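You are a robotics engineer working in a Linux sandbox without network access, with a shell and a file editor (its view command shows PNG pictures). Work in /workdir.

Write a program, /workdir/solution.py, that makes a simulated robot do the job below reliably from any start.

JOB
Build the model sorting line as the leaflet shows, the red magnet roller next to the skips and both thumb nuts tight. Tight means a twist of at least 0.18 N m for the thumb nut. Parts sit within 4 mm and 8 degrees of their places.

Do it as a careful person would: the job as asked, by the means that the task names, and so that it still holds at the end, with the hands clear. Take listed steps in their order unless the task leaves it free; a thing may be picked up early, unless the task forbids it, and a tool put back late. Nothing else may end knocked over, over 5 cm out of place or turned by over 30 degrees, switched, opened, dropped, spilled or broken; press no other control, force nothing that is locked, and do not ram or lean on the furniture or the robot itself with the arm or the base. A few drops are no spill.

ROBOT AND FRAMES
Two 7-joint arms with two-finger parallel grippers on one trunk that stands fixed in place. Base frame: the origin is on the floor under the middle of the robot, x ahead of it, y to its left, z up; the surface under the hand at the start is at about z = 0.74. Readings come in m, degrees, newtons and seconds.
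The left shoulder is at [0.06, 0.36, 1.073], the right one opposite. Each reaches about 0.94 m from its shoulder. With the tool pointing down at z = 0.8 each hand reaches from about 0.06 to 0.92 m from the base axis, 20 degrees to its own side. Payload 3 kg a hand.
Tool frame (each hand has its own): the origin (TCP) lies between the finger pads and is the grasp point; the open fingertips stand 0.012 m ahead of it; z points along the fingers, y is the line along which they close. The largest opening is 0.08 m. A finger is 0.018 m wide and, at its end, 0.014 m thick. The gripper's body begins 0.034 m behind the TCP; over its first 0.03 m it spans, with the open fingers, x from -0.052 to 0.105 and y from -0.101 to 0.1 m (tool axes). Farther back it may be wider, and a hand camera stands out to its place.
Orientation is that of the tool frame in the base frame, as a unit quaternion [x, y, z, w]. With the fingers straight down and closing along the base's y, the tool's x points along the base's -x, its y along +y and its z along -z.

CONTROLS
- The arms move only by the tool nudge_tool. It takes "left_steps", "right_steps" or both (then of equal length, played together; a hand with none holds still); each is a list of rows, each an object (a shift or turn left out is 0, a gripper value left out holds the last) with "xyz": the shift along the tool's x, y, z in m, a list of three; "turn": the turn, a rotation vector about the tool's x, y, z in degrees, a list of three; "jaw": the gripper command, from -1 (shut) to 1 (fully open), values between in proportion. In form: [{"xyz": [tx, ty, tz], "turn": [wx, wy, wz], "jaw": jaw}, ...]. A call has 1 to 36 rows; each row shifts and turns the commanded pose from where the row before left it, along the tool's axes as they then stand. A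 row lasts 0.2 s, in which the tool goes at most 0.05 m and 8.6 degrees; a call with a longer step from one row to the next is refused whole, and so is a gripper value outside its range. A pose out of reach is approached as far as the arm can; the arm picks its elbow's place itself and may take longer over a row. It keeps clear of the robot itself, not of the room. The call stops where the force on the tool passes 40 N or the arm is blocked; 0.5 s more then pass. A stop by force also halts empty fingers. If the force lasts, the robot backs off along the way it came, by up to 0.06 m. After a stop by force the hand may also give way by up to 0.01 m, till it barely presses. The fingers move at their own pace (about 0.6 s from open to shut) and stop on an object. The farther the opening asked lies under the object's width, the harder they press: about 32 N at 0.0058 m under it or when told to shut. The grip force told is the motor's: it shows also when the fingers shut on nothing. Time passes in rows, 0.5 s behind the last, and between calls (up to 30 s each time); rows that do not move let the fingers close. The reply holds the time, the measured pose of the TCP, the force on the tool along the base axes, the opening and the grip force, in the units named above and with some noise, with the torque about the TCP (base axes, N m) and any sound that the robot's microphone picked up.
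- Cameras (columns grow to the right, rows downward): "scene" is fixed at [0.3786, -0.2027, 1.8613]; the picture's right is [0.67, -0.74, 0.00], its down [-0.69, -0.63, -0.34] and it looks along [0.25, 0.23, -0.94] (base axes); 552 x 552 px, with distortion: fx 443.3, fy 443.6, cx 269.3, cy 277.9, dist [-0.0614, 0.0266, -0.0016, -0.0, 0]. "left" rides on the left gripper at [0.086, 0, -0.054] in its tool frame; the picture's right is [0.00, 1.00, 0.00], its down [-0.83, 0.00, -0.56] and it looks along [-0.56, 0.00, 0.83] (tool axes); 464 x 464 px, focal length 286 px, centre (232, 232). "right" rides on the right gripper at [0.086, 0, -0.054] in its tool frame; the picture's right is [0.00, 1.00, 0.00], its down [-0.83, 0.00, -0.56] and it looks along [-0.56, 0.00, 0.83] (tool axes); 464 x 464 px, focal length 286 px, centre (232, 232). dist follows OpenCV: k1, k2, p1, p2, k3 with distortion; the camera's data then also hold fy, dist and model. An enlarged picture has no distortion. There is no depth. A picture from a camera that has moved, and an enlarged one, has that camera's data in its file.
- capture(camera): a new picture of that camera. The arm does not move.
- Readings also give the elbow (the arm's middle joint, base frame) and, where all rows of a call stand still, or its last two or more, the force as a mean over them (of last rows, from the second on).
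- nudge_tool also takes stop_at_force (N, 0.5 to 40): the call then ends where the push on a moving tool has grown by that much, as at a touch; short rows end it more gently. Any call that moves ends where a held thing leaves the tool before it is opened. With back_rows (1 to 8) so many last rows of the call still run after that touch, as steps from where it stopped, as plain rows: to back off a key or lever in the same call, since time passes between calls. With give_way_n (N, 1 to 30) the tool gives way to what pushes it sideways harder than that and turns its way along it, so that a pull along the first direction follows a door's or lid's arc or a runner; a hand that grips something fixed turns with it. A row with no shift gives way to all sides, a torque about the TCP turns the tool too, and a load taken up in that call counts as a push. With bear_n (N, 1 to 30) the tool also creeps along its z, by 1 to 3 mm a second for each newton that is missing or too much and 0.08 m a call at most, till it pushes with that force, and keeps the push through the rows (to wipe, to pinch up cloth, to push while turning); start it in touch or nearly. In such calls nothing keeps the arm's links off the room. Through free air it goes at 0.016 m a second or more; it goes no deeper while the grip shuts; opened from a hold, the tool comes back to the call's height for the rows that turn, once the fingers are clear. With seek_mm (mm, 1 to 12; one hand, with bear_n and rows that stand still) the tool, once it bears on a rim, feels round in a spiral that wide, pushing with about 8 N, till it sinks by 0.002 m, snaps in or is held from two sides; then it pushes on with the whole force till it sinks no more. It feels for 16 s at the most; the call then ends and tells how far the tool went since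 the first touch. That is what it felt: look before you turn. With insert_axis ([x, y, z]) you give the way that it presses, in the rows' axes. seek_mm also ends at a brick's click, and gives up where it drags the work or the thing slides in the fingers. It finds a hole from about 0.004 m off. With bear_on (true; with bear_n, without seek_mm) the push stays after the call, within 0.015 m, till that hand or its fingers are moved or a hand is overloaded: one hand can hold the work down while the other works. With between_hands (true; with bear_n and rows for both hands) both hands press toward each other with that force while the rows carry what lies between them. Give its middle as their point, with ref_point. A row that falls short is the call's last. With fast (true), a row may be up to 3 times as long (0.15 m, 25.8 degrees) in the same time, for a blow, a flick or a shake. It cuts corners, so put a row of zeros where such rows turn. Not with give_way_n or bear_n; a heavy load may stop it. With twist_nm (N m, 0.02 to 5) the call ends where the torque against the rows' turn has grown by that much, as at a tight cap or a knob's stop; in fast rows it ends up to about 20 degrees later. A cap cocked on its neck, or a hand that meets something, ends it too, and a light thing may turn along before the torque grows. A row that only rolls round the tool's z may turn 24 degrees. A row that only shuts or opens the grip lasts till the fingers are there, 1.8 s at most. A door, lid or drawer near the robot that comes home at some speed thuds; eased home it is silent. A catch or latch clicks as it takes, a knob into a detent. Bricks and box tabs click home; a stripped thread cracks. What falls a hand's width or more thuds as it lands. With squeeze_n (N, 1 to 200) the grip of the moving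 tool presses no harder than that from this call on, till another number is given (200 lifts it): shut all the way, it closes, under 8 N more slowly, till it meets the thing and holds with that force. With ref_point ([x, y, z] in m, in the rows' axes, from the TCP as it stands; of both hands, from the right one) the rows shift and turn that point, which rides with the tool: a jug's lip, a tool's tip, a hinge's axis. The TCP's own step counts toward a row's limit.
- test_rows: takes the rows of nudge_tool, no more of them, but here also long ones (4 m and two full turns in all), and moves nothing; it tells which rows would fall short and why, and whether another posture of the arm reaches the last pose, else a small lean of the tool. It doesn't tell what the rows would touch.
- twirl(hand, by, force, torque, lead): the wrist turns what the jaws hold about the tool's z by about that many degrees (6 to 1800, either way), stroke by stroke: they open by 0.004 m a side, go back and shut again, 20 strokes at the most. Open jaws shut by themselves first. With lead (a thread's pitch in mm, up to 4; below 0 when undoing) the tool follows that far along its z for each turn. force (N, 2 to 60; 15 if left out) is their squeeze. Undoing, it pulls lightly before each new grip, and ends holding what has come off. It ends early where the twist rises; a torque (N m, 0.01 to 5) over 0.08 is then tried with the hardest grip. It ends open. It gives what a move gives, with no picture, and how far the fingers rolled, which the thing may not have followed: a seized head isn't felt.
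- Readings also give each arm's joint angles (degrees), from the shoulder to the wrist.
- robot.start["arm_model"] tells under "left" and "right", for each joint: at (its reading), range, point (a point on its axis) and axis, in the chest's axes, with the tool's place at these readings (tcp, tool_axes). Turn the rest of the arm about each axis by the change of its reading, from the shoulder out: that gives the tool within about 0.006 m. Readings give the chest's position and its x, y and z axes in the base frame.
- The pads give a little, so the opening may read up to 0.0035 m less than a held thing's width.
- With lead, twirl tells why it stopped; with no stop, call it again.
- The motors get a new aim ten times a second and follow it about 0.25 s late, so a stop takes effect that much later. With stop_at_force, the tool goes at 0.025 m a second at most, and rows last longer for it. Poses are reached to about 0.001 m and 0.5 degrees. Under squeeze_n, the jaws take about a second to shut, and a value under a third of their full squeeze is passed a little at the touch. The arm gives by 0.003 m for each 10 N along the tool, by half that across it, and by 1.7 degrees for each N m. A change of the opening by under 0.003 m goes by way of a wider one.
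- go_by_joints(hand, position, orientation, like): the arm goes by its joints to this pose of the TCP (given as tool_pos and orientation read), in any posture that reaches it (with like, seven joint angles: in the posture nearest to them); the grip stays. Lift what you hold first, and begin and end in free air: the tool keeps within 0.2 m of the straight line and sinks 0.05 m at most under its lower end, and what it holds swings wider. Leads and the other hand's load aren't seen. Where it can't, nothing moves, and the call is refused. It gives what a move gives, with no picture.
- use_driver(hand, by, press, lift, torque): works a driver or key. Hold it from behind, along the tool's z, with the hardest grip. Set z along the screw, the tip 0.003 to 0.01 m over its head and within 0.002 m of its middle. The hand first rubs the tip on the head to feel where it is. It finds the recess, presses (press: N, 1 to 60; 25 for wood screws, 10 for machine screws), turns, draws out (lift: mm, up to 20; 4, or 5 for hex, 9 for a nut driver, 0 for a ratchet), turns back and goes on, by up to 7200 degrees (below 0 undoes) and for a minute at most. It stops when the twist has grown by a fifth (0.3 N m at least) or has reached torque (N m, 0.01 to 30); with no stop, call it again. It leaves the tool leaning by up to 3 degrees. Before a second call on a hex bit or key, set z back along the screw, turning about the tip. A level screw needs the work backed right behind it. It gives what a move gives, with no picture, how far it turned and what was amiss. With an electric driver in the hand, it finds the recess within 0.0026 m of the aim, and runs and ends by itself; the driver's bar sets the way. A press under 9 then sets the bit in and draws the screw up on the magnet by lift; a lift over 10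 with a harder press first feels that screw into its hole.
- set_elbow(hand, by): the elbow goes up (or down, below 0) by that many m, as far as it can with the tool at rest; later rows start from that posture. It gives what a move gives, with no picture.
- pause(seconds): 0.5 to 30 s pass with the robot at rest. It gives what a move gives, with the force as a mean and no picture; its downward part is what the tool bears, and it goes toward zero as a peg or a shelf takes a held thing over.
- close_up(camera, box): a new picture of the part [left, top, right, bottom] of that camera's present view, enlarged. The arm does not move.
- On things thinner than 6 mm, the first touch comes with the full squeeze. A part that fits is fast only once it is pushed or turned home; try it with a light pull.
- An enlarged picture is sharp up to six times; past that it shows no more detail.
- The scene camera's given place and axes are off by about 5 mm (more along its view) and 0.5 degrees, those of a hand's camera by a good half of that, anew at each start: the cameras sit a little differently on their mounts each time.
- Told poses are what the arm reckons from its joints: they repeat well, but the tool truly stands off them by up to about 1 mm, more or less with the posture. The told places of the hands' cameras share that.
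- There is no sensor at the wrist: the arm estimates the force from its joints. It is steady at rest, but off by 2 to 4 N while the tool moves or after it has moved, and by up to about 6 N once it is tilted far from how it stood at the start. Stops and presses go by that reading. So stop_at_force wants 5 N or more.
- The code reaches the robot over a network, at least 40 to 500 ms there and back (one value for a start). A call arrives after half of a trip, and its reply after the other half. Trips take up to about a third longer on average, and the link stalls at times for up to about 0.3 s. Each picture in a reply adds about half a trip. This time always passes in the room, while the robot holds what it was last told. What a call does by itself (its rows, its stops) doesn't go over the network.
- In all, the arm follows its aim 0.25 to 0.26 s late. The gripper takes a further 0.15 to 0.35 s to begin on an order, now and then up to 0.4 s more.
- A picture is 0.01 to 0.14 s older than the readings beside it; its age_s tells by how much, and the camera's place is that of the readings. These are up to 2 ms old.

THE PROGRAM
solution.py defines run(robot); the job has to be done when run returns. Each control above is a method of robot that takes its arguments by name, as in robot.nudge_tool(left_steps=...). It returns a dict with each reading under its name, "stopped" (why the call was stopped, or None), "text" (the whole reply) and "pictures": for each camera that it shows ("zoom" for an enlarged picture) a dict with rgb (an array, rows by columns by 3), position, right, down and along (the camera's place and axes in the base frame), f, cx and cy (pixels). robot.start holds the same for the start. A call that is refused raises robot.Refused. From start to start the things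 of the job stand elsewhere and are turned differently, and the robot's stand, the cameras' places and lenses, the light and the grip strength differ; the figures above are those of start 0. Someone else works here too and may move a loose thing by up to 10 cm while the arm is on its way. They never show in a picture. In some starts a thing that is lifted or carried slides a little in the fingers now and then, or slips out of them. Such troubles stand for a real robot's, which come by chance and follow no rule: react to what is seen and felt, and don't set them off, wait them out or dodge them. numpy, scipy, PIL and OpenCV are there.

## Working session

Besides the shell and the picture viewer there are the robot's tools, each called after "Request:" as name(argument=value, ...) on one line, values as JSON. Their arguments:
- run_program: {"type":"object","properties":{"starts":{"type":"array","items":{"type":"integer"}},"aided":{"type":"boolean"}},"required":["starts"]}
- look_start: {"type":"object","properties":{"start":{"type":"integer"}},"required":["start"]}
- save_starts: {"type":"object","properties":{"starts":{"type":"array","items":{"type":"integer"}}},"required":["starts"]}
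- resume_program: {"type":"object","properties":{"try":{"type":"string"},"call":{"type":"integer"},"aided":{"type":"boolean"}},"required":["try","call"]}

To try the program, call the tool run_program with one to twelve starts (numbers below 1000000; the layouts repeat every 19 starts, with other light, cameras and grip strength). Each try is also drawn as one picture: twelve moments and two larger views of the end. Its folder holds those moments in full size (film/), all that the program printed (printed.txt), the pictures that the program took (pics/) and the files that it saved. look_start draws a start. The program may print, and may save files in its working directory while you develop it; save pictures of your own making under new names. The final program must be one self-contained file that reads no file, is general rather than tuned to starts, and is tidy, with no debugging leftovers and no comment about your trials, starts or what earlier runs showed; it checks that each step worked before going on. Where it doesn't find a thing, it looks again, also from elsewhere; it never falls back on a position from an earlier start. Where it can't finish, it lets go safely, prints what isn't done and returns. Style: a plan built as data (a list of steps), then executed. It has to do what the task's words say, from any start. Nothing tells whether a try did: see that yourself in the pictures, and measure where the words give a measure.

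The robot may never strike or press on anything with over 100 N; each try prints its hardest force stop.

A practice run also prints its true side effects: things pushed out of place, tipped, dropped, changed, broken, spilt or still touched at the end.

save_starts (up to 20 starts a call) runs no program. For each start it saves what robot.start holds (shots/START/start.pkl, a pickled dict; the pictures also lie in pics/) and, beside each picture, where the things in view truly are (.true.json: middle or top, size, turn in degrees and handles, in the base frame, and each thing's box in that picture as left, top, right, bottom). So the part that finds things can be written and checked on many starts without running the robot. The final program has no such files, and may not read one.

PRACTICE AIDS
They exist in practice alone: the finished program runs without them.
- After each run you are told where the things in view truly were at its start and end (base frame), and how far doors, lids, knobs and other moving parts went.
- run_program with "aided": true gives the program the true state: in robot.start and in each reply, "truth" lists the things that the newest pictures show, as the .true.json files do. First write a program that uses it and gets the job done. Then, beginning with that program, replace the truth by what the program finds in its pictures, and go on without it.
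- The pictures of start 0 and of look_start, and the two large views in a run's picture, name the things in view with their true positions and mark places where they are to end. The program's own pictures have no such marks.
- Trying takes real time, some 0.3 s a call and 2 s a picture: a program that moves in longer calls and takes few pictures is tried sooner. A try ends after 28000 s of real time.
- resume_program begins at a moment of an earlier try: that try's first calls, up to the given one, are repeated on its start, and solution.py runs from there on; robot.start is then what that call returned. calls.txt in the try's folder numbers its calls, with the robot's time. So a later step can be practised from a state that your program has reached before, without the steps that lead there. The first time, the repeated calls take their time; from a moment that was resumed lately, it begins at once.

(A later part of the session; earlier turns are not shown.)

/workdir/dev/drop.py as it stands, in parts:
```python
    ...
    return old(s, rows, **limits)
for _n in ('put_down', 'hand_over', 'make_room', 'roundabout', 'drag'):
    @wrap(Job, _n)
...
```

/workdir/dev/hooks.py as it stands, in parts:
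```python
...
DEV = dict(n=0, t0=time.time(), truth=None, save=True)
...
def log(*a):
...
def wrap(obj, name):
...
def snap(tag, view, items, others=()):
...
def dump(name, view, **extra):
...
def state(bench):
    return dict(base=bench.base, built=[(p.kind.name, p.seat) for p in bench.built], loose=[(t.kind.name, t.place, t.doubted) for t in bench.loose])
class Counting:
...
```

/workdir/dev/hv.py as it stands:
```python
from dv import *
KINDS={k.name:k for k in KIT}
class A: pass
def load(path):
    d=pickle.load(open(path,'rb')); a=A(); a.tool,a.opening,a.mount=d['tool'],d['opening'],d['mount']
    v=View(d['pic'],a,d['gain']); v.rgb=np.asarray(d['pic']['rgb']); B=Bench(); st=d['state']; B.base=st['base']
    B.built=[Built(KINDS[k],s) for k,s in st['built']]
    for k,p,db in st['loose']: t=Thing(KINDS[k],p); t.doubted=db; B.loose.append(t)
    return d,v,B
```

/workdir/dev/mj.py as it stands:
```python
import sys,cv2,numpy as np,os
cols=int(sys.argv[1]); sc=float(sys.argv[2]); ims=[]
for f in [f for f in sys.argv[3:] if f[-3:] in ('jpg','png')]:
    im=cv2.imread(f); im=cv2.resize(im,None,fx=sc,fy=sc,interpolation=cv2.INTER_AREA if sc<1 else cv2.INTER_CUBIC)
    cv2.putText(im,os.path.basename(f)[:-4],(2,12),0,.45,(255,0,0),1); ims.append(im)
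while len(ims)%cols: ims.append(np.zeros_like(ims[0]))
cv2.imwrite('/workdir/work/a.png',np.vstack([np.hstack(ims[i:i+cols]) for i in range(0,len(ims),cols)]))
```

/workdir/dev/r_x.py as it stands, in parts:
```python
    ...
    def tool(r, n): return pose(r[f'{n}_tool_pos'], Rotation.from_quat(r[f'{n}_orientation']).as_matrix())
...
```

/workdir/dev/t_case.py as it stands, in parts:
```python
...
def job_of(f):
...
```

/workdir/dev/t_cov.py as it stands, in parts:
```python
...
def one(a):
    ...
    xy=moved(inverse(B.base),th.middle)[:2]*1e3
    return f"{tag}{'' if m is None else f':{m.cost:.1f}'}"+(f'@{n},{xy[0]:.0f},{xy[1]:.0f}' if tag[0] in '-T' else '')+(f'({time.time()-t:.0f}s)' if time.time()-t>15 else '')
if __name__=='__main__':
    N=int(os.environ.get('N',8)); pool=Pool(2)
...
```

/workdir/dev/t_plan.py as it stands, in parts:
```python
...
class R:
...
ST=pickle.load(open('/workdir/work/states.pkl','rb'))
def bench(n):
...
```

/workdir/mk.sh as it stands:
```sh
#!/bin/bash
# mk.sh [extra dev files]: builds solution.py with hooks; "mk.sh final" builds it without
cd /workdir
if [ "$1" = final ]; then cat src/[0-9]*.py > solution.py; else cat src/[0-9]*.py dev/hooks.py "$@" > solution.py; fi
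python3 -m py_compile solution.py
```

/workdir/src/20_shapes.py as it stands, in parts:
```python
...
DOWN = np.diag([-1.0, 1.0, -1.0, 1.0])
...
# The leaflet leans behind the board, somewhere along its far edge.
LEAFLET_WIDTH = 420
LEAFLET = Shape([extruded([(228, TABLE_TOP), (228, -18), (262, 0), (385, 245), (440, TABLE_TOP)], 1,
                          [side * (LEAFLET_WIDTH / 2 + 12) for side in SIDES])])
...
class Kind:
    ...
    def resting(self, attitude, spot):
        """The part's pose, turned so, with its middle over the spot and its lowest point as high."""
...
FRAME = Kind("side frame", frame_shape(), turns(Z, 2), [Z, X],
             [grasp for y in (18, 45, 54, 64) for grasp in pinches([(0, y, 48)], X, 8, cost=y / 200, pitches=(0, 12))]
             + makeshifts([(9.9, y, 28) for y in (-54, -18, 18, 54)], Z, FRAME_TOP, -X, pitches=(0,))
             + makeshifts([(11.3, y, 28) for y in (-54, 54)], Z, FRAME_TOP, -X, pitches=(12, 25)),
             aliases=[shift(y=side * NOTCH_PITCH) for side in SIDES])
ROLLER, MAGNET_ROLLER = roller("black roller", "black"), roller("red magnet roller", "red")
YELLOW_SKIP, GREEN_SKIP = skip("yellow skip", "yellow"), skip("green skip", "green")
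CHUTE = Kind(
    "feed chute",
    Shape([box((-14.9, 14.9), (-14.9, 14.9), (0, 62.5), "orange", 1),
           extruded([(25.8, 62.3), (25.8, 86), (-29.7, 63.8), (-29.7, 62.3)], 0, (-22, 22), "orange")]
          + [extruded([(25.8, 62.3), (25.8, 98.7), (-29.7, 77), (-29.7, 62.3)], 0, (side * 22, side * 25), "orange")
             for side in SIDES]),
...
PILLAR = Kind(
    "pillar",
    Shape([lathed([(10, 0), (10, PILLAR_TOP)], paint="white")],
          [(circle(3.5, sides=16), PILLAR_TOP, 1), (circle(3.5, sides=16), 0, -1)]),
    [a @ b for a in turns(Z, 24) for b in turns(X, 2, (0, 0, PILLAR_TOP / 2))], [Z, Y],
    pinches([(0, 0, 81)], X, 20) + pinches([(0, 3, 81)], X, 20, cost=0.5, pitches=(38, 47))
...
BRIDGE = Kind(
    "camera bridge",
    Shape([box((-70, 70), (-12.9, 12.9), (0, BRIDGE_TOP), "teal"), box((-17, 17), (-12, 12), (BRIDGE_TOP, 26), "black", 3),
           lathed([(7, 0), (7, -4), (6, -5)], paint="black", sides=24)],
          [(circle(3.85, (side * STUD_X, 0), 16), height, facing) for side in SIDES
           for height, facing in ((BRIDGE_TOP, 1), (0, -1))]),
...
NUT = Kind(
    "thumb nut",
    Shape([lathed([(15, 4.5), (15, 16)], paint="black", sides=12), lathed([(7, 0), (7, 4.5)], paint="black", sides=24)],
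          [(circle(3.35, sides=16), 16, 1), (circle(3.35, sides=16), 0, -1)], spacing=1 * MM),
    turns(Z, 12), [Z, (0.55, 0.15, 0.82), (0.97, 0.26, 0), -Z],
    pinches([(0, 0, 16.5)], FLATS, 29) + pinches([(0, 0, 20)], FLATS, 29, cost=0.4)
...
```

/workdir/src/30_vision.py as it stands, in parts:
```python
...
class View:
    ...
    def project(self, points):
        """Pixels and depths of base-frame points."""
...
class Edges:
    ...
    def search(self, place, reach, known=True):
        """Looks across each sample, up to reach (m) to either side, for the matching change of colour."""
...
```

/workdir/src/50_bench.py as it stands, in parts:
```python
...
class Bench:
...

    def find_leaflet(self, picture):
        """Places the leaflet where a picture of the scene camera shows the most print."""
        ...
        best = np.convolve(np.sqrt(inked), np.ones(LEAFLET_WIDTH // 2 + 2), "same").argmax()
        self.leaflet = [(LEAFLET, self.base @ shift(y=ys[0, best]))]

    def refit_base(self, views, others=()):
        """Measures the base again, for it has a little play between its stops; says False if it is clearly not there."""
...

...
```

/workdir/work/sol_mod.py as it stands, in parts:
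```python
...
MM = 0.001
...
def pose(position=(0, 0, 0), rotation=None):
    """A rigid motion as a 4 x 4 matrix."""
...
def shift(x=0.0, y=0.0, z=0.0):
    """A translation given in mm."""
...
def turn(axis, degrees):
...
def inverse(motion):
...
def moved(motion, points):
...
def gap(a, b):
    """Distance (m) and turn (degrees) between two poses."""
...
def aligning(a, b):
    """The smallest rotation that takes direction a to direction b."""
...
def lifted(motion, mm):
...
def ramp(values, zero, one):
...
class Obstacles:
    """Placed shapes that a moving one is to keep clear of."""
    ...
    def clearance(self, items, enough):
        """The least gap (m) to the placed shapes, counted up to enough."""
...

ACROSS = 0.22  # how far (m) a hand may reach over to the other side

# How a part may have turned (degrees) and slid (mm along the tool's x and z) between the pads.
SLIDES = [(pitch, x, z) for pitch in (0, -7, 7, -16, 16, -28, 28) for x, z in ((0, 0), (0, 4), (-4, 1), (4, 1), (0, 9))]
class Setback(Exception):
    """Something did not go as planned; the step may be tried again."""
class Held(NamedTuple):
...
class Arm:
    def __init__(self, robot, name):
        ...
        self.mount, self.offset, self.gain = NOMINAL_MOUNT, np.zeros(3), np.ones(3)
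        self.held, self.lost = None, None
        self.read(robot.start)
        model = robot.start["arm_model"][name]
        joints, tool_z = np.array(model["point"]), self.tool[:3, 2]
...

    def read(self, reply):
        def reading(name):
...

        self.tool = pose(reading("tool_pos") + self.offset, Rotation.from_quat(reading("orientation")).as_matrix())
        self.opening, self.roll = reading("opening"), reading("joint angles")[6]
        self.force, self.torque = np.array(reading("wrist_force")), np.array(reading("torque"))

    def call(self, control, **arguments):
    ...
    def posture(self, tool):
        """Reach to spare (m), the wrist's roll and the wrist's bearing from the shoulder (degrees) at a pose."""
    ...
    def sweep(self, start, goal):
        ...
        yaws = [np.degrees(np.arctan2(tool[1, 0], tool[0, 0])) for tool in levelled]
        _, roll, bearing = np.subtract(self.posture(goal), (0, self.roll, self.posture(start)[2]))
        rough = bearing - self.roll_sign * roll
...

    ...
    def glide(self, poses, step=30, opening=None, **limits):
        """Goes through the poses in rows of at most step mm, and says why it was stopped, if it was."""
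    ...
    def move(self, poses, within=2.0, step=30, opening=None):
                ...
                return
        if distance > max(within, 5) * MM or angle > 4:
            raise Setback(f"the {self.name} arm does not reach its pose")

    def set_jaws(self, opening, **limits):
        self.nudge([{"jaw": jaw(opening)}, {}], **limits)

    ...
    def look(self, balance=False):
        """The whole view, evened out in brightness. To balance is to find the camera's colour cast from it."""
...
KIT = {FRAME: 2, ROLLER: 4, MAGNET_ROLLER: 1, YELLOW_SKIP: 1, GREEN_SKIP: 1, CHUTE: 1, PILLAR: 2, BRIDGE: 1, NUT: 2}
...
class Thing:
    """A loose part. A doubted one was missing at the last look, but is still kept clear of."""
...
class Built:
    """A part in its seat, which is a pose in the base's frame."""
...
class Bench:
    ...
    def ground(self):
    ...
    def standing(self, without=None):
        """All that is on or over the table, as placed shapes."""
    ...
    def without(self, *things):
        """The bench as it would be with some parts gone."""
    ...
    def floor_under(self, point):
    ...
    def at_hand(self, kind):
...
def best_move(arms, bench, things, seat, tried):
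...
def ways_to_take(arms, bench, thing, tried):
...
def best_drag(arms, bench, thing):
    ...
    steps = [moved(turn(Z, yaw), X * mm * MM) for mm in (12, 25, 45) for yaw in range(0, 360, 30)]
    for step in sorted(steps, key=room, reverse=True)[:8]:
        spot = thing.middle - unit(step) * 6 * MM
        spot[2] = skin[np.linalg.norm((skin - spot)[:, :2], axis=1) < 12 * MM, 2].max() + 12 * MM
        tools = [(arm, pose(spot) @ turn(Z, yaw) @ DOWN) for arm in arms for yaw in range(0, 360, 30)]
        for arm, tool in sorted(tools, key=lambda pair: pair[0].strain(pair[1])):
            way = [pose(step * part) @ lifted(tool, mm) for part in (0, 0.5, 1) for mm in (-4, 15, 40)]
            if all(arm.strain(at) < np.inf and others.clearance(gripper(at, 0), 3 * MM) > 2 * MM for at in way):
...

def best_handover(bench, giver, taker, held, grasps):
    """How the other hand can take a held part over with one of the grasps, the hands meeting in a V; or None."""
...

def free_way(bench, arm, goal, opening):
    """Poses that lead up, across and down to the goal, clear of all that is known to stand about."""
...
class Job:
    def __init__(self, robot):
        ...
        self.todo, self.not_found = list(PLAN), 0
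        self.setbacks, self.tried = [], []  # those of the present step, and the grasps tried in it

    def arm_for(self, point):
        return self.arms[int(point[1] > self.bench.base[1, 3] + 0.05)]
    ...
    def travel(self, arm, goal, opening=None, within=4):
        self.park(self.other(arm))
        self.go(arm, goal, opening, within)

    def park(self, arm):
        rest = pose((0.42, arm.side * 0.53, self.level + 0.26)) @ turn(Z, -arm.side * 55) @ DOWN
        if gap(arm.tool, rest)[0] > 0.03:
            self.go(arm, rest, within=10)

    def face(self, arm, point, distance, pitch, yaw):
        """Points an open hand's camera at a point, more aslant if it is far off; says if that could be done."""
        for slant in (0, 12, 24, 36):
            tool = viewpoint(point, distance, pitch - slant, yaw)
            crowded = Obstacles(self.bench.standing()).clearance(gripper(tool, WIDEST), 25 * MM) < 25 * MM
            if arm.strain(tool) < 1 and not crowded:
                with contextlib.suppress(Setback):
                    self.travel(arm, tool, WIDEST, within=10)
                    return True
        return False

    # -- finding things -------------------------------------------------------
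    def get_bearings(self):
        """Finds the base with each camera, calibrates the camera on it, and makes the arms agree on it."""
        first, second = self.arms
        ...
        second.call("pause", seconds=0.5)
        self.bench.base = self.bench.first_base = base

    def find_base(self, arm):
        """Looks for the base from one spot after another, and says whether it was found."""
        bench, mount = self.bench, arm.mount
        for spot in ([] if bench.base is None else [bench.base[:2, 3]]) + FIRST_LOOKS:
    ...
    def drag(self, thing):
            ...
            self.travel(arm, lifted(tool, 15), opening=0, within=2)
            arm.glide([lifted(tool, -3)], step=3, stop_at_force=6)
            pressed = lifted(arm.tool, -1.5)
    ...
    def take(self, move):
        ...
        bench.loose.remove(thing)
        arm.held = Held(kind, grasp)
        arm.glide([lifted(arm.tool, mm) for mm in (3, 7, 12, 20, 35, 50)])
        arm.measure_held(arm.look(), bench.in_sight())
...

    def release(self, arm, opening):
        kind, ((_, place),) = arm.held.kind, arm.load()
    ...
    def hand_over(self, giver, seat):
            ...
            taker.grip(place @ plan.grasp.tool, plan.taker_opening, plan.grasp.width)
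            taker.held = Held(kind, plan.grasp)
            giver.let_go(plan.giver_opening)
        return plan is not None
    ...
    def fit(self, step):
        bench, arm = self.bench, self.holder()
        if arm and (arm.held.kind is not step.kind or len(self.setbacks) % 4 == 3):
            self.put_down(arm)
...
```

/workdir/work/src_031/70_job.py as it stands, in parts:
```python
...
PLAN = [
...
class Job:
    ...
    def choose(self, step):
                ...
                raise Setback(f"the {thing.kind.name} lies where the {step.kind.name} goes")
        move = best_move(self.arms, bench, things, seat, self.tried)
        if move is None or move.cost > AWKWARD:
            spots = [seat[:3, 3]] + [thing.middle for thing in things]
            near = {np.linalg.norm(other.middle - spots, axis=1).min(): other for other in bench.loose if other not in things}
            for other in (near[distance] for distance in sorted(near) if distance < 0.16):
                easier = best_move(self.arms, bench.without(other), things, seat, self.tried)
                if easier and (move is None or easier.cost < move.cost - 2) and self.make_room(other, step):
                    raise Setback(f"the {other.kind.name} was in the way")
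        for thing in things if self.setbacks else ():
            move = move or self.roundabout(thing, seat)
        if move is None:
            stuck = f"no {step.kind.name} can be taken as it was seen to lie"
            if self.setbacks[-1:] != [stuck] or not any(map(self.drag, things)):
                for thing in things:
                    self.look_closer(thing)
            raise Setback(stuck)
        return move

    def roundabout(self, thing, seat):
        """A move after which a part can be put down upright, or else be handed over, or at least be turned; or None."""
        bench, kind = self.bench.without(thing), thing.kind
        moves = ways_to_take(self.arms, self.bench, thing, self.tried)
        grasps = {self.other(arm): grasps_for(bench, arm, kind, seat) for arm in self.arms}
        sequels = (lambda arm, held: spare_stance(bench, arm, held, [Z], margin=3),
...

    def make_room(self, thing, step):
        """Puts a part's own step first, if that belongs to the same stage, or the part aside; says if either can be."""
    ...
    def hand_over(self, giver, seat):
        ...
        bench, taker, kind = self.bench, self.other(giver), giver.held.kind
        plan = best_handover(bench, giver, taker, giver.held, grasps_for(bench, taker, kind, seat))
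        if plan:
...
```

View /workdir/work/a.png

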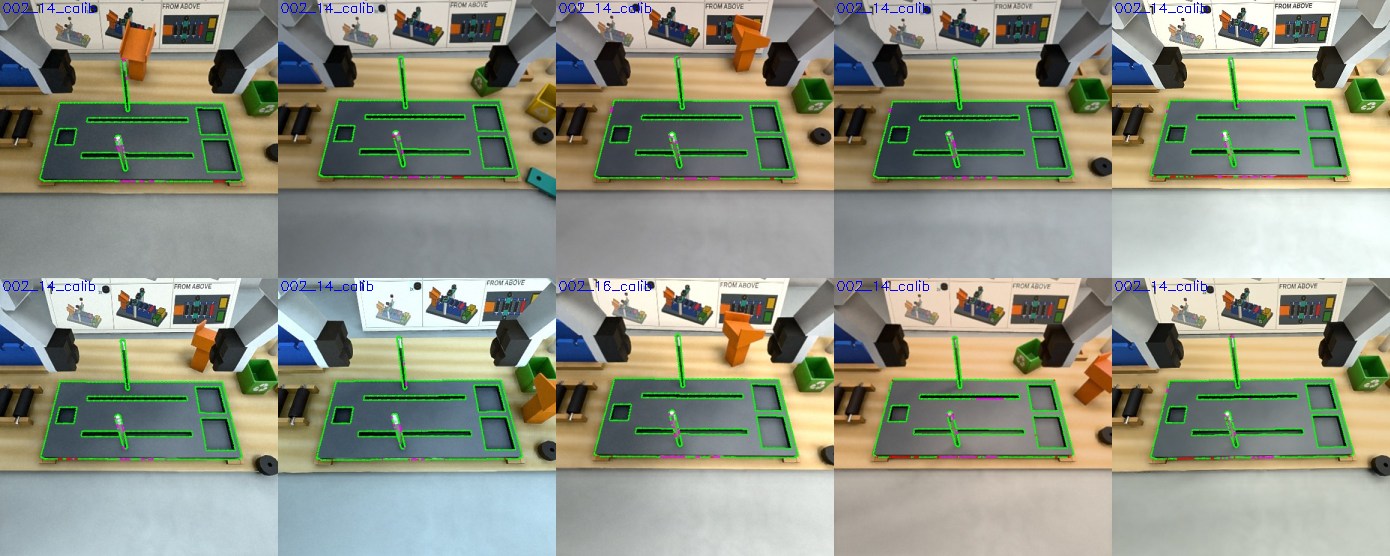

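```bash
cd /workdir && export OMP_NUM_THREADS=1 OPENBLAS_NUM_THREADS=1; python3 - <<'E'
import sys,re; sys.path.insert(0,'dev'); from ed import *
s=open('src/50_bench.py').read()
a=s.index('    def find_leaflet'); b=s.index('    def refit_base')
s=s[:a]+'''    def find_leaflet(self, view):
        """Places the leaflet where a view from the front shows the most print."""
        ys, zs = np.meshgrid(np.arange(-340, 340, 2), np.arange(40, 200, 2))
        pixels = view.project(moved(self.base, np.stack([262 + zs / 2, ys, zs], axis=-1) * MM))[0]
        face = cv2.remap(view.smooth.mean(axis=2), np.float32(pixels), None, cv2.INTER_LINEAR, borderMode=cv2.BORDER_REPLICATE)
        inked = ramp(abs(np.gradient(np.log(face + 10), axis=1)), 0.02, 0.06).mean(axis=0)
        best = np.convolve(np.sqrt(inked), np.ones(LEAFLET_WIDTH // 2 + 2), "same").argmax()
        self.leaflet = [(LEAFLET, self.base @ shift(y=ys[0, best]))]

'''+s[b:]
open('src/50_bench.py','w').write(s)
sub(J,'''        """Finds the base with each camera, calibrates the camera on it, and makes the arms agree on it."""''',
'''        """Finds the base with each camera, calibrates the camera on it, makes the arms agree on it, and finds the leaflet."""''')
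sub(J,'''        self.bench.base = self.bench.first_base = base
''','''        self.bench.base = self.bench.first_base = base
        if not any(self.face(arm, moved(base, LEAFLET_FACE), 0.46, -30, 0) and self.bench.find_leaflet(arm.look())
                   for arm in (second, first)):
            raise Impasse("the leaflet could not be looked at")
''')
sub(B,'''        self.leaflet = [(LEAFLET, self.base @ shift(y=ys[0, best]))]
''','''        self.leaflet = [(LEAFLET, self.base @ shift(y=ys[0, best]))]
        return True
''')
sub(SH,'''LEAFLET_WIDTH = 420
''','''LEAFLET_WIDTH, LEAFLET_FACE = 420, np.array([320, 0, 120]) * MM
''')
# posture
sub(A,'''        self.held, self.lost = None, None
        self.read(robot.start)
''','''        self.held, self.lost, self.cramped = None, None, False
        self.read(robot.start)
        self.easy_joints = self.joints
''')
sub(A,'''        self.opening, self.roll = reading("opening"), reading("joint angles")[6]
''','''        self.opening, self.joints = reading("opening"), [float(angle) for angle in reading("joint angles")]
        self.cramped = self.cramped or max(map(abs, self.joints[0:5:2])) > WOUND
''')
sub(A,'''(0, self.roll, self.posture(start)[2])''','''(0, self.joints[6], self.posture(start)[2])''')
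sub(A,'''ACROSS = 0.22  # how far (m) a hand may reach over to the other side
''','''ACROSS = 0.22  # how far (m) a hand may reach over to the other side
WOUND = 120  # the angle (degrees) from which on the shoulder, upper arm or forearm has rolled too near its stop
''')
sub(A,'''        if distance > max(within, 5) * MM or angle > 4:
''','''        if distance > max(within, 5) * MM or angle > 4:
            self.cramped = True
''')
sub(A,'''    def set_jaws(self''','''    def unwind(self, goal):
        """Rises to the height of a goal, and goes there by the joints, into an easy posture."""
        risen = pose(Z * max(0.0, goal[2, 3] - self.tool[2, 3])) @ self.tool
        self.glide([risen, pose(X * min(0.0, goal[0, 3] + 0.1 - risen[0, 3])) @ risen])
        self.cramped = False
        self.call("go_by_joints", hand=self.name, position=(goal[:3, 3] - self.offset).tolist(),
                  orientation=Rotation.from_matrix(goal[:3, :3]).as_quat().tolist(), like=self.easy_joints)

    def set_jaws(self''')
sub(J,'''        self.park(self.other(arm))
        self.go(arm, goal, opening, within)

    def park(self, arm):
        rest = pose((0.42, arm.side * 0.53, self.level + 0.26)) @ turn(Z, -arm.side * 55) @ DOWN
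        if gap(arm.tool, rest)[0] > 0.03:
            self.go(arm, rest, within=10)
''','''        self.park(self.other(arm))
        if arm.cramped:
            arm.unwind(lifted(self.rest(arm), 60))
        self.go(arm, goal, opening, within)

    def rest(self, arm):
        return pose((0.42, arm.side * 0.53, self.level + 0.26)) @ turn(Z, -arm.side * 55) @ DOWN

    def park(self, arm):
        if gap(arm.tool, self.rest(arm))[0] > 0.07:
            self.go(arm, self.rest(arm), within=10)
''')
sub(J,'''        self.setbacks, self.tried = [], []  # those of the present step, and the grasps tried in it
''','''        self.setbacks, self.tried = [], []  # those of the present step, and the grasps tried in it
        self.patience = 0  # at how many setbacks the held part is put down, to be gripped anew
''')
sub(J,'''        arm.held = Held(kind, grasp)
        arm.glide(''','''        arm.held, self.patience = Held(kind, grasp), len(self.setbacks) + 2
        arm.glide(''')
sub(J,'''            taker.held = Held(kind, plan.grasp)
''','''            taker.held, self.patience = Held(kind, plan.grasp), len(self.setbacks) + 3
''')
sub(J,'''len(self.setbacks) % 4 == 3''','''len(self.setbacks) >= self.patience''')
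sub(J,'''            with contextlib.suppress(Setback):
                if arm.held:
                    self.put_down(arm)
                self.park(arm)
''','''            for way in (self.put_down, self.put_down, self.lower_here):
                with contextlib.suppress(Setback):
                    if arm.held:
                        way(arm)
            with contextlib.suppress(Setback):
                self.park(arm)
''')
sub(J,'''    def release(self, arm, opening):''','''    def lower_here(self, arm):
        """Sets the held part on whatever is under it."""
        arm.glide([pose(Z * (self.level - arm.tool[2, 3])) @ arm.tool], step=5, stop_at_force=6)
        self.release(arm, arm.opening + 8 * MM)

    def release(self, arm, opening):''')
sub('dev/hooks.py','''    return dict(base=bench.base,''','''    return dict(base=bench.base, leaflet=[p for _, p in bench.leaflet],''')
sub('dev/hv.py','''B.base=st['base']
''','''B.base=st['base']; B.leaflet=[(LEAFLET,p) for p in st.get('leaflet',[B.base@shift(y=10)])]
''')
open('dev/hooks.py','a').write('''@wrap(Bench, 'find_leaflet')
def _(old, s, view):
    r = old(s, view); log('leaflet y', round((inverse(s.base) @ s.leaflet[0][1])[1, 3] * 1e3)); dump(snap('leaflet', view, []), view, state=state(s)); return r
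@wrap(Arm, 'unwind')
def _(old, s, goal):
    log('UNWIND', s.name, s.joints, s.tool[:3, 3]); old(s, goal); log('  unwound', s.joints, s.tool[:3, 3] - goal[:3, 3], s.opening)
@wrap(Arm, 'read')
def _(old, s, reply):
    was = s.cramped; old(s, reply); m = DEV.setdefault('jmax', {}); m[s.name] = np.maximum(m.get(s.name, 0), np.abs(s.joints))
    if s.cramped and not was: log('  cramped', s.name, s.joints, s.tool[:3, 3], s.tool[:3, 2])
_run2 = run
def run(robot):
    _run2(robot); log('JMAX', DEV.get('jmax'))
''')
E
grep -n "\.roll\b" src/*.py dev/hooks.py dev/t_plan.py; ./mk.sh; grep -n "chute\|drag" runs/031_start129/log.txt | tail -32 | cut -c1-170 | head -24; ls runs/031_start129/dbg | tail -30 | grep pkl | tr '\n' ' '
```

```text
src/10_geometry.py:125:            sides = np.linalg.norm(triangle - np.roll(triangle, 1, axis=0), axis=1)
src/10_geometry.py:126:            a, b, apex = np.roll(triangle, 1 - sides.argmin(), axis=0)
src/10_geometry.py:183:            for a, b in zip(points, np.roll(points, -1, axis=0)):
src/30_vision.py:182:        inside, outside = np.roll(colours, 3, axis=1), np.roll(colours, -3, axis=1)
src/30_vision.py:187:        peak = (slope >= np.roll(slope, 1, axis=1)) & (slope > np.roll(slope, -1, axis=1))
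158:[290] >> drag {}
159:[290] << drag False 0.1s
160:[293] examine feed chute off [-0.03  0.3   0.06] 0.1 support 0.99
161:[293] SETBACK no feed chute can be taken as it was seen to lie
164:[293] >> drag {}
165:[293] << drag False 0.2s
166:[296] examine feed chute off [ 0.36 -0.43  0.21] 0.1 support 0.99
167:[296] SETBACK no feed chute can be taken as it was seen to lie
170:[296] >> drag {}
171:[296] << drag False 0.2s
172:[299] examine feed chute off [-0.34  0.44 -0.26] 0.1 support 0.99
173:[299] SETBACK no feed chute can be taken as it was seen to lie
176:[299] >> drag {}
177:[299] << drag False 0.2s
178:[302] examine feed chute off [ 0.04 -0.26 -0.18] 0.2 support 0.99
179:[302] SETBACK no feed chute can be taken as it was seen to lie
182:[302] >> drag {}
183:[302] << drag False 0.2s
184:[305] examine feed chute off [ 0.11 -0.02  0.07] 0.1 support 0.99
185:[305] SETBACK no feed chute can be taken as it was seen to lie
188:[305] >> drag {}
189:[305] << drag False 0.2s
190:[308] examine feed chute off [0.16 0.04 0.08] 0.1 support 0.99
191:[308] SETBACK no feed chute can be taken as it was seen to lie
090_270_examine.pkl 091_276_scan.pkl 092_277_examine.pkl 093_283_scan.pkl 094_284_examine.pkl 095_287_examine.pkl 096_290_examine.pkl 097_293_examine.pkl 098_296_examine.pkl 099_299_examine.pkl 100_302_examine.pkl 101_305_examine.pkl 102_308_examine.pkl 103_311_examine.pkl 104_314_examine.pkl 
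```

```bash
cd /workdir && export OMP_NUM_THREADS=1 OPENBLAS_NUM_THREADS=1; grep -n "chute\|drag" runs/031_start129/log.txt | head -24 | cut -c1-170; cat > dev/t_x.py <<'E'
from t_case import *
for f in sys.argv[1:]:
    job,B=job_of(f); th=B.at_hand(CHUTE)[0]; print(f, moved(inverse(B.base),th.middle)*1e3, th.middle, 'z axis',th.place[:3,2],'x',th.place[:3,0])
    print([(t.kind.name,(moved(inverse(B.base),t.middle)*1e3).round()) for t in B.loose])
    shape,others=th.kind.shape,Obstacles(B.standing(th))
    def room(step):
        gaps = [others.clearance([(shape, pose(step * part) @ lifted(th.place, 4))], 40 * MM) for part in (0.5, 1)]
        return gaps[1] * (gaps[0] > 0)
    steps = [moved(turn(Z, yaw), X * mm * MM) for mm in (12, 25, 45) for yaw in range(0, 360, 30)]
    for st in sorted(steps,key=room,reverse=True)[:12]: print((st*1e3).round(),round(room(st)*1e3,1), [round(min(a.posture(pose(th.middle+st+Z*.03)@turn(Z,y)@DOWN)[0] for y in (0,))*1e3) for a in job.arms])
E
python3 dev/t_x.py runs/031_start129/dbg/{092_277,096_290}_examine.pkl; python3 dev/mj.py 2 1 runs/031_start129/dbg/{091_276,093_283}_scan.jpg
```

```text
4:[37] scan right 4.9s 8 pics +yellow skip [ 101.57 -313.85    5.61] tilt 1; +green skip [  81.82 -218.2     5.6 ] tilt 1; +feed chute [ 261.72 -307.98   26.41] tilt 0; +
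114:[253] TAKE right feed chute [ 260.79 -306.36   26.14] grasp [ 0.    1.17 78.91] x [ 0.   -0.98 -0.21] z [-0.    0.21 -0.98] cost 1.2 cpu 72 real 668 sim 386.8
115:[256] examine feed chute off [-1.62  0.59 -0.89] 0.3 support 0.97
118:[263] held feed chute change(tool) [ 0.53 -0.    0.84 -0.08  0.25  0.13] support 0.91 opening 0.0495
120:[264] SETBACK the feed chute slipped out of the fingers
121:[267] scan right 4.2s 2 pics +feed chute [ 233.37 -244.89    4.32] tilt 79
124:[270] examine feed chute off [-0.49 -0.27 -1.92] 0.1 support 0.79
125:[270] SETBACK no feed chute can be taken as it was seen to lie
128:[270] >> drag {}
131:[274] << drag True 0.3s
132:[274] SETBACK no feed chute can be taken as it was seen to lie
133:[276] scan right 0.2s 1 pics ?feed chute [ 233.82 -288.77    4.04] tilt 79
134:[277] examine feed chute off [-0.62 -0.45 -0.27] 0.6 support 0.91
137:[277] >> drag {}
140:[281] << drag True 0.2s
141:[281] SETBACK no feed chute can be taken as it was seen to lie
142:[283] scan right 0.2s 1 pics ?feed chute [ 246.55 -288.31    2.54] tilt 79
143:[284] examine feed chute off [-0.29 -0.02 -0.1 ] 0.4 support 0.98
146:[284] >> drag {}
147:[284] << drag False 0.2s
148:[287] examine feed chute off [-0.45 -0.07 -0.15] 0.1 support 0.99
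149:[287] SETBACK no feed chute can be taken as it was seen to lie
152:[287] >> drag {}
153:[287] << drag False 0.2s
runs/031_start129/dbg/092_277_examine.pkl [ 233.815 -288.766    4.04 ] [ 0.834 -0.207  0.768] z axis [-0.581  0.791  0.191] x [ 0.273 -0.032  0.961]
[('pillar', array([ 165., -351.,   28.])), ('thumb nut', array([ -58., -315.,   -7.])), ('thumb nut', array([   0., -216.,   -7.])), ('pillar', array([ 165., -291.,   27.])), ('camera bridge', array([ 212., -428.,   -8.])), ('feed chute', array([ 234., -289.,    4.]))]
[ 39. -23.   0.] 30.4 [-19, -199]
[10. -6.  0.] 24.7 [6, -167]
[ 22. -13.   0.] 24.6 [-4, -179]
[  6. -10.   0.] 20.4 [11, -166]
[12.  0.  0.] 20.0 [3, -164]
[25.  0.  0.] 20.0 [-9, -175]
[45.  0.  0.] 20.0 [-29, -191]
[ -0. -25.   0.] 19.4 [20, -170]
[ 13. -22.   0.] 19.0 [7, -178]
[ -0. -12.   0.] 14.5 [17, -162]
[10.  6.  0.] 14.0 [4, -160]
[ 0. 12.  0.] 10.2 [13, -148]
runs/031_start129/dbg/096_290_examine.pkl [ 245.813 -288.401    2.472] [ 0.846 -0.207  0.766] z axis [-0.597  0.78   0.186] x [ 0.213 -0.07   0.975]
[('pillar', array([ 165., -351.,   28.])), ('thumb nut', array([ -58., -315.,   -7.])), ('thumb nut', array([   0., -216.,   -7.])), ('pillar', array([ 165., -291.,   27.])), ('camera bridge', array([ 212., -428.,   -8.])), ('feed chute', array([ 246., -288.,    2.]))]
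[ 39. -23.   0.] 40.0 [-31, -209]
[ 22. -13.   0.] 31.4 [-16, -189]
[ -0. -12.   0.] 26.8 [5, -171]
[  6. -10.   0.] 26.1 [-1, -175]
[10. -6.  0.] 24.9 [-6, -176]
[ 13. -22.   0.] 21.4 [-5, -187]
[ -6. -10.   0.] 21.2 [11, -166]
[ 23. -39.   0.] 19.2 [-12, -205]
[12.  0.  0.] 18.9 [-9, -174]
[25.  0.  0.] 18.9 [-21, -185]
[45.  0.  0.] 18.9 [-41, -201]
[-13. -22.   0.] 17.8 [19, -167]
```

View /workdir/work/a.png

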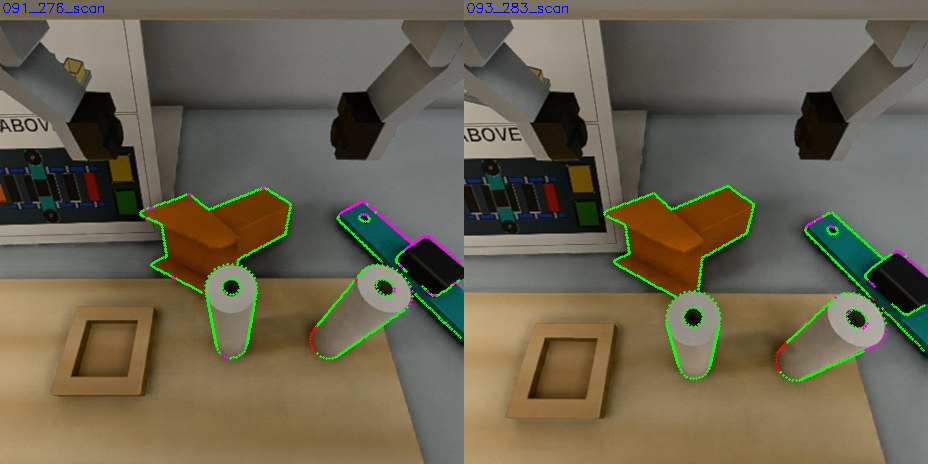

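```bash
cd /workdir && export OMP_NUM_THREADS=1 OPENBLAS_NUM_THREADS=1; python3 - <<'E'
import sys,re; sys.path.insert(0,'dev'); from ed import *
s=open('src/70_job.py').read()
a=s.index('        move = best_move(self.arms, bench, things, seat, self.tried)'); b=s.index('    def make_room')
s=s[:a]+'''        spots = [seat[:3, 3]] + [thing.middle for thing in things]
        near = {np.linalg.norm(other.middle - spots, axis=1).min(): other for other in bench.loose if other not in things}
        near = [near[distance] for distance in sorted(near) if distance < 0.16]
        for planner in (best_move, roundabout) if self.setbacks else (best_move,):
            def plan(*gone):
                return planner(self.arms, bench.without(*gone), things, seat, self.tried)

            move = plan()
            if move is None or (move.cost > AWKWARD and planner is best_move):
                for other in hindrances(plan, near, move.cost - 2 if move else np.inf):
                    if self.make_room(other, step):
                        raise Setback(f"the {other.kind.name} was in the way")
            if move:
                return move
        stuck = f"no {step.kind.name} can be taken as it was seen to lie"
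        if stuck not in self.setbacks or not any(map(self.drag, things)):
            for thing in things:
                self.look_closer(thing)
        raise Setback(stuck)

'''+s[b:]
open('src/70_job.py','w').write(s)
sub(P,'''def free_way(''','''def roundabout(arms, bench, things, seat, tried):
    """A move after which a part can be put down upright, or else be handed over, or at least be turned; or None."""
    for thing in things:
        cleared, kind = bench.without(thing), thing.kind
        moves = ways_to_take(arms, bench, thing, tried)
        takers = {arm: (other, grasps_for(bench, other, kind, seat)) for arm, other in (arms, arms[::-1]) if moves}
        sequels = (lambda arm, held: spare_stance(cleared, arm, held, [Z], margin=3),
                   lambda arm, held: best_handover(cleared, arm, held, *takers[arm]),
                   lambda arm, held: spare_stance(cleared, arm, held, kind.rests, margin=3))
        for sequel, move in itertools.product(sequels, moves):
            if sequel(move.arm, Held(kind, move.grasp)):
                return move
    return None


def hindrances(plan, near, limit):
    """As few of the near parts as have to be gone for a plan to cost less than the limit; none if that does not help."""
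    def helps(gone):
        move = gone and plan(*gone)
        return move and move.cost < limit

    if not helps(near):
        return []
    for thing in near[::-1]:
        fewer = [other for other in near if other is not thing]
        near = fewer if helps(fewer) else near
    return near


def free_way(''')
sub(P,'def best_handover(bench, giver, taker, held, grasps):','def best_handover(bench, giver, held, taker, grasps):')
sub(J,'best_handover(bench, giver, taker, giver.held, grasps_for','best_handover(bench, giver, giver.held, taker, grasps_for')
sub(P,'''    def room(step):
        gaps = [others.clearance([(shape, pose(step * part) @ lifted(thing.place, 4))], 40 * MM) for part in (0.5, 1)]
        return gaps[1] * (gaps[0] > 0)
''','''    def merit(step):
        gaps = [others.clearance([(shape, pose(step * part) @ lifted(thing.place, 4))], 40 * MM) for part in (0.5, 1)]
        strain = min(arm.strain(pose(thing.middle + step) @ DOWN) for arm in arms)
        return gaps[1] - 20 * MM * strain if min(gaps) > 0 else -np.inf
''')
sub(P,'''    for step in sorted(steps, key=room, reverse=True)[:8]:
''','''    for step in sorted((step for step in steps if merit(step) > -np.inf), key=merit, reverse=True)[:16]:
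''')
sub('dev/drop.py',"'make_room', 'roundabout', 'drag'","'make_room', 'drag'")
E
cat > dev/t_case.py <<'E'
"""planning on saved states"""
from hv import *
from t_plan import R
import time
from multiprocessing import Pool
def job_of(f):
    d,v,B=load(f); n=int(f.split('start')[1].split('/')[0]); job=Job(R(n%19)); job.bench=B; B.first_base=B.base; B.upset=True
    v.arm.close_up=lambda view,points: view
    if 'scan' in f: B.search(v)
    B.loose=[t for t in B.loose if not t.doubted]
    built=[p.seat for p in B.built]
    job.todo=[s for s in PLAN if not any(gap(s.seat,b)[0]<1e-6 for b in built)]
    return job,B
def dry(job,out):
    """choose() with taking, putting down and dragging only pretended"""
    B=job.bench; st=job.todo[0]
    def take(m): B.loose.remove(m.thing); m.arm.held=Held(m.thing.kind,m.grasp); m.arm.tool0=m.arm.tool; m.arm.was=m.thing.place; out.append(f'take {m.thing.kind.name}')
    def put_down(arm,upright=False):
        s=spare_stance(B,arm,arm.held,[Z,arm.was[2,:3]],margin=1); B.loose.append(Thing(arm.held.kind,s.place)); arm.held=None; return True
    def drag(th):
        p=best_drag(job.arms,B,th); out.append(f'drag {p and (p[2]*1e3).round(0)}')
        if p: th.place=pose(p[2])@th.place
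        return p is not None
    job.take,job.put_down,job.drag,job.look_closer=take,put_down,drag,lambda t:None
    job.setbacks=['slip']
    for k in range(8):
        try: return job.choose(job.todo[0])
        except Setback as e: job.setbacks.append(str(e))
def one(f):
    job,B=job_of(f); out=[f+' '+job.todo[0].kind.name]; t=time.time(); m=dry(job,out)
    return ' | '.join(out)+' => '+(f"{m.arm.name} g{m.grasp.tool[:3,3]*1e3} z{m.grasp.tool[:3,2].round(1)} w{m.grasp.width*1e3:.0f} cost {m.cost:.1f}" if m else 'NONE')+f' {time.time()-t:.0f}s'
if __name__=='__main__':
    for t in Pool(2).imap(one,sys.argv[1:]): print(t,flush=True)
E
./mk.sh; python3 dev/t_case.py runs/031_start129/dbg/{090_270,092_277,096_290}_examine.pkl; cat dev/t_cov.py; cat dev/t_plan.py | head -30
```

```text
runs/031_start129/dbg/090_270_examine.pkl feed chute | drag [ -0. -45.   0.] | take pillar => right g[ 3.864  0.    19.035] z[-1.   0.  -0.3] w30 cost 7.5 5s
runs/031_start129/dbg/092_277_examine.pkl feed chute | drag [ -0. -25.   0.] => right g[ 3.864  0.    19.035] z[-1.   0.  -0.3] w30 cost 6.2 3s
runs/031_start129/dbg/096_290_examine.pkl feed chute | drag None | drag None | drag None | drag None | drag None | drag None | drag None => NONE 6s
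"""coverage of recovery planning: kind x rest x random place"""
from hv import *
from t_plan import R, bench
import time
from multiprocessing import Pool
STEP={FRAME:1,ROLLER:4,YELLOW_SKIP:7,GREEN_SKIP:8,CHUTE:9,PILLAR:10,BRIDGE:12,NUT:13}
def setup(n,kind,up,rng):
    job=Job(R(n)); job.bench=B=bench(n); i=STEP[kind]
    for st in PLAN[:i]: B.loose.remove(B.at_hand(st.kind)[0]); B.built.append(Built(st.kind,st.seat))
    for t in B.at_hand(kind): B.loose.remove(t)
    ob=Obstacles(B.standing())
    while 1:
        xy=(np.r_[rng.uniform(-110,130),rng.uniform(-210,220),0] if os.environ.get('NEAR') else np.r_[rng.uniform(-160,200),rng.uniform(-400,350),0])*MM
        p=kind.resting(turn(Z,rng.uniform(0,360))@aligning(up,Z),B.floor_under(moved(B.base,xy)))
        if ob.clearance([(kind.shape,lifted(p,1))],MM)>0.5*MM and Obstacles(B.ground()).clearance([(kind.shape,lifted(p,1))],MM)>0: break
    th=Thing(kind,p); B.loose.append(th); return job,B,th,PLAN[i]
def one(a):
    k,r,seed=a; kind=list(STEP)[k]; rng=np.random.default_rng(seed); n=int(rng.integers(19))
    from t_plan import ST
    n=sorted(ST)[n%len(ST)]
    job,B,th,st=setup(n,kind,kind.rests[r],rng); seat=B.base@st.seat; t=time.time()
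    m=best_move(job.arms,B,[th],seat,[]); tag='D'
    if m is None:
        m=job.roundabout(th,seat)
        if m is None: tag='-'
        else:
            b=B.without(th); held=Held(kind,m.grasp); taker=job.other(m.arm)
            if spare_stance(b,m.arm,held,[Z],3): tag='P'
            else:
                h=best_handover(b,m.arm,taker,held,grasps_for(b,taker,kind,seat)); tag='H' if h else 'T'
                if h:
                    g=m.arm; park=lambda a:pose((0.42,a.side*0.53,1.008))@DOWN
                    g.tool=h.place@m.grasp.tool; g.opening=m.grasp.width; g.held=held; g.roll=g.posture(g.tool)[1]
                    taker.tool=park(taker); taker.roll=taker.posture(taker.tool)[1]
                    try: free_way(b.under(g.bulk()),taker,way_out(h.place@h.grasp.tool)[1],0.08)
                    except Setback: tag+='!in'
                    taker.tool=h.place@h.grasp.tool; taker.opening=h.grasp.width; taker.held=Held(kind,h.grasp); g.held=None; g.tool=way_out(g.tool)[1]
                    try: free_way(b.under(taker.bulk()),g,park(g),h.giver_opening)
                    except Setback: tag+='!out'
                    tag+=f'{angle_between(g.tool[:3,2],-Z):.0f}'
    xy=moved(inverse(B.base),th.middle)[:2]*1e3
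    return f"{tag}{'' if m is None else f':{m.cost:.1f}'}"+(f'@{n},{xy[0]:.0f},{xy[1]:.0f}' if tag[0] in '-T' else '')+(f'({time.time()-t:.0f}s)' if time.time()-t>15 else '')
if __name__=='__main__':
    N=int(os.environ.get('N',8)); pool=Pool(2)
    for k,kind in enumerate(STEP):
        if sys.argv[1:] and not any(w in kind.name for w in sys.argv[1:]): continue
        for r,up in enumerate(kind.rests):
            print(kind.name,up.round(1),' '.join(pool.map(one,[(k,r,1000*k+100*r+s) for s in range(N)],1)),flush=True)
from hv import *
import glob,time
from multiprocessing import Pool
class R:
    def __init__(s,n): s.start=pickle.load(open(f'/workdir/shots/{n}/start.pkl','rb'))
ST=pickle.load(open('/workdir/work/states.pkl','rb'))
def bench(n):
    st=ST[n]; B=Bench(); B.base=B.first_base=st['base']; B.loose=[Thing(KINDS[k],p) for k,p,_ in st['loose']]; return B
def one(n):
    job=Job(R(n)); job.bench=B=bench(n); out=[]; t=time.time()
    for i,st in enumerate(PLAN[:15]):
        goal=Site(B,st.kind,B.base@st.seat); best=best_move(job.arms,B,B.at_hand(st.kind),B.base@st.seat,[])
        if best is None:
            thing=B.at_hand(st.kind)[0]; out.append(f'  {i} {st.kind.name} NONE at {thing.middle} up {thing.place[2,:3]} roundabout {(m:=job.roundabout(thing,B.base@st.seat)) and (m.arm.name,m.grasp.tool[:3,3],m.cost)}')
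        else:
            arm,thing,g,_=best; take=Site(B,st.kind,thing.place,thing).stance(arm,g); leave=goal.stance(arm,g)
            if take.cost+leave.cost+g.cost>VERB:
                out.append(f'  {i} {st.kind.name} {arm.name} at {g.tool[:3,3]*1e3} z {g.tool[:3,2].round(1)} w{g.width*1e3:.0f} take {take.cost:.1f} tilt {angle_between(take.tool[:3,2],-Z):.0f} str {arm.strain(take.tool):.1f} o{take.opening*1e3:.0f} | leave {leave.cost:.1f} tilt {angle_between(leave.tool[:3,2],-Z):.0f} o{leave.opening*1e3:.0f}')
        B.loose.remove(thing); B.built.append(Built(st.kind,st.seat))
    return f'layout {n} {time.time()-t:.0f}s\n'+'\n'.join(out)
VERB=float(os.environ.get('VERB',2.5))
if __name__=='__main__':
    for t in Pool(2).imap(one,list(map(int,sys.argv[1:])) or sorted(ST)): print(t,flush=True)
```

```bash
cd /workdir && export OMP_NUM_THREADS=1 OPENBLAS_NUM_THREADS=1; python3 - <<'E'
import sys,re; sys.path.insert(0,'dev'); from ed import *
sub(J,'''        if stuck not in self.setbacks or not any(map(self.drag, things)):
            for thing in things:
                self.look_closer(thing)
''','''        if stuck not in self.setbacks:
            for thing in things:
                self.look_closer(thing)
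        elif not any(map(self.drag, things)) and not any(self.make_room(other, step) for other in near):
            raise Impasse(stuck)
''')
sub('dev/t_case.py','''        except Setback as e: job.setbacks.append(str(e))
''','''        except Setback as e: job.setbacks.append(str(e))
        except Impasse: return None
''')
sub('dev/t_plan.py','''B.base=B.first_base=st['base'];''','''B.base=B.first_base=st['base']; B.leaflet=[(LEAFLET,B.base@shift(y=210+{0:-185,1:-169,2:-202,3:-208,4:-158,5:-189,6:-194,7:-212,8:-285,10:-191,11:-187,12:-201,13:-219,14:-194,18:-222}.get(n,-200)))];''')
E
./mk.sh; cat > dev/t_top.py <<'E'
"""planning when a part has toppled near where it stood"""
from t_case import *
from t_plan import bench, ST
STEP={FRAME:0,ROLLER:3,YELLOW_SKIP:7,GREEN_SKIP:8,CHUTE:9,PILLAR:10,BRIDGE:12,NUT:13}
def one(a):
    k,seed=a; kind=list(STEP)[k]; rng=np.random.default_rng(seed); n=sorted(ST)[seed%len(ST)]
    job=Job(R(n)); job.bench=B=bench(n); i=STEP[kind]+(KIT[kind]-1)*(kind is not ROLLER)+3*(kind is ROLLER); B.upset=True
    for st in PLAN[:i]: B.loose.remove(B.at_hand(st.kind)[rng.integers(len(B.at_hand(st.kind)))]); B.built.append(Built(st.kind,st.seat))
    job.todo=PLAN[i:]; old=B.at_hand(kind)[0]; B.loose.remove(old); ob=Obstacles(B.standing()); r=int(rng.integers(1,len(kind.rests))) if len(kind.rests)>1 else 0
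    for _ in range(500):
        p=kind.resting(turn(Z,rng.uniform(0,360))@aligning(kind.rests[r],Z),B.floor_under(old.middle+np.r_[rng.normal(0,.04,2),0]))
        if ob.clearance([(kind.shape,lifted(p,1))],MM)>0.5*MM and Obstacles(B.ground()).clearance([(kind.shape,lifted(p,1))],MM)>0: break
    else: return '.'
    th=Thing(kind,p); B.loose.append(th); xy=moved(inverse(B.base),th.middle)[:2]*1e3; out=[]; t=time.time(); m=dry(job,out)
    tag=''.join(o[0] for o in out)+('M' if m and m.grasp.makeshift else 'D' if m else f'NONE@{seed},{n},r{r},{xy[0]:.0f},{xy[1]:.0f}')
    return tag+(f'({time.time()-t:.0f}s)' if time.time()-t>20 else '')
if __name__=='__main__':
    N=int(os.environ.get('N',19)); pool=Pool(2)
    for k,kind in enumerate(STEP):
        if sys.argv[1:] and not any(w in kind.name for w in sys.argv[1:]): continue
        print(kind.name,' '.join(pool.map(one,[(k,1000*k+s) for s in range(N)],1)),flush=True)
E
time timeout 570 python3 dev/t_top.py
```

```text
side frame . . . dddddddNONE@3,3,r1,246,323 dNONE@4,4,r1,312,344 dM . dNONE@7,7,r1,277,324 dNONE@8,8,r1,274,310 . . . dNONE@12,12,r1,258,408 dNONE@13,13,r1,265,309 . M . dNONE@17,17,r1,316,366 M
black roller M M M M D M D M M M D D D M M M M M M
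yellow skip M M M ttttD(22s) M M M M M M M M D M M M D tD M
green skip D M M M M M M M M M M M M M M ttD M D M
feed chute M M D M M D dtdtdtdtdtdtdtNONE@4006,16,r2,270,-302 M D M M dtdtdtdtdtdtdtNONE@4011,2,r3,321,-347 M M M D D D dtdtdtdNONE@4018,9,r3,277,-268
pillar D M M M D D D D D M M M D tD M D D D M
camera bridge D D D M M M M M M D M D M M D M M M M
thumb nut D D M D M M D D M M M M M D M D D M M
real	3m26.185s
user	6m36.247s
sys	0m0.237s
```

```bash
cd /workdir && export OMP_NUM_THREADS=1 OPENBLAS_NUM_THREADS=1; python3 - <<'E'
import sys,re; sys.path.insert(0,'dev'); from ed import *
sub(P,'''        strain = min(arm.strain(pose(thing.middle + step) @ DOWN) for arm in arms)
        return gaps[1] - 20 * MM * strain if min(gaps) > 0 else -np.inf
''','''        reach = max(arm.posture(pose(thing.middle + step) @ DOWN)[0] for arm in arms)
        return gaps[1] + 1.5 * min(0, reach - 30 * MM) if min(gaps) > 0 else -np.inf
''')
sub(P,'''        tools = [(arm, pose(spot) @ turn(Z, yaw) @ DOWN) for arm in arms for yaw in range(0, 360, 30)]
        for arm, tool in sorted(tools, key=lambda pair: pair[0].strain(pair[1])):
''','''        tools = [(arm, pose(spot) @ turn(Y, -lean) @ turn(Z, yaw) @ DOWN @ shift(z=-12))
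                 for arm, lean, yaw in itertools.product(arms, (0, 15, 30), range(0, 360, 30))]
        for arm, tool in sorted(tools, key=lambda pair: pair[0].strain(pair[1]) + 10 * pair[1][2, 2]):
''')
sub(P,'''< 12 * MM, 2].max() + 12 * MM
''','''< 12 * MM, 2].max()
''')
sub(J,'''arm.glide([lifted(tool, -3)], step=3, stop_at_force=6)''','''arm.glide([lifted(tool, -6)], step=3, stop_at_force=6)''')
E
./mk.sh; python3 dev/t_case.py runs/031_start129/dbg/{090_270,092_277,096_290}_examine.pkl; time timeout 500 python3 dev/t_top.py frame chute
```

```text
runs/031_start129/dbg/090_270_examine.pkl feed chute | drag [-23. -39.   0.] | take pillar => right g[ 4. -0. 18.] z[-1.  0.  0.] w30 cost 6.5 8s
runs/031_start129/dbg/092_277_examine.pkl feed chute | drag [-23. -39.   0.] => right g[ 4. -0. 18.] z[-1.  0.  0.] w30 cost 6.3 2s
runs/031_start129/dbg/096_290_examine.pkl feed chute | drag [-23. -39.   0.] => right g[ 4. -0. 18.] z[-1.  0.  0.] w30 cost 6.2 2s
side frame . . . dddddddNONE@3,3,r1,246,323 dNONE@4,4,r1,312,344 dM . dddddddNONE@7,7,r1,277,324 dM . . . dM dNONE@13,13,r1,265,309 . M . dNONE@17,17,r1,316,366 M
feed chute M M D M M D ddtD M D M M dtdtdtdtdtdtdtNONE@4011,2,r3,321,-347 M M M D D D dddtM
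real	0m23.850s
user	0m46.174s
sys	0m0.100s
```

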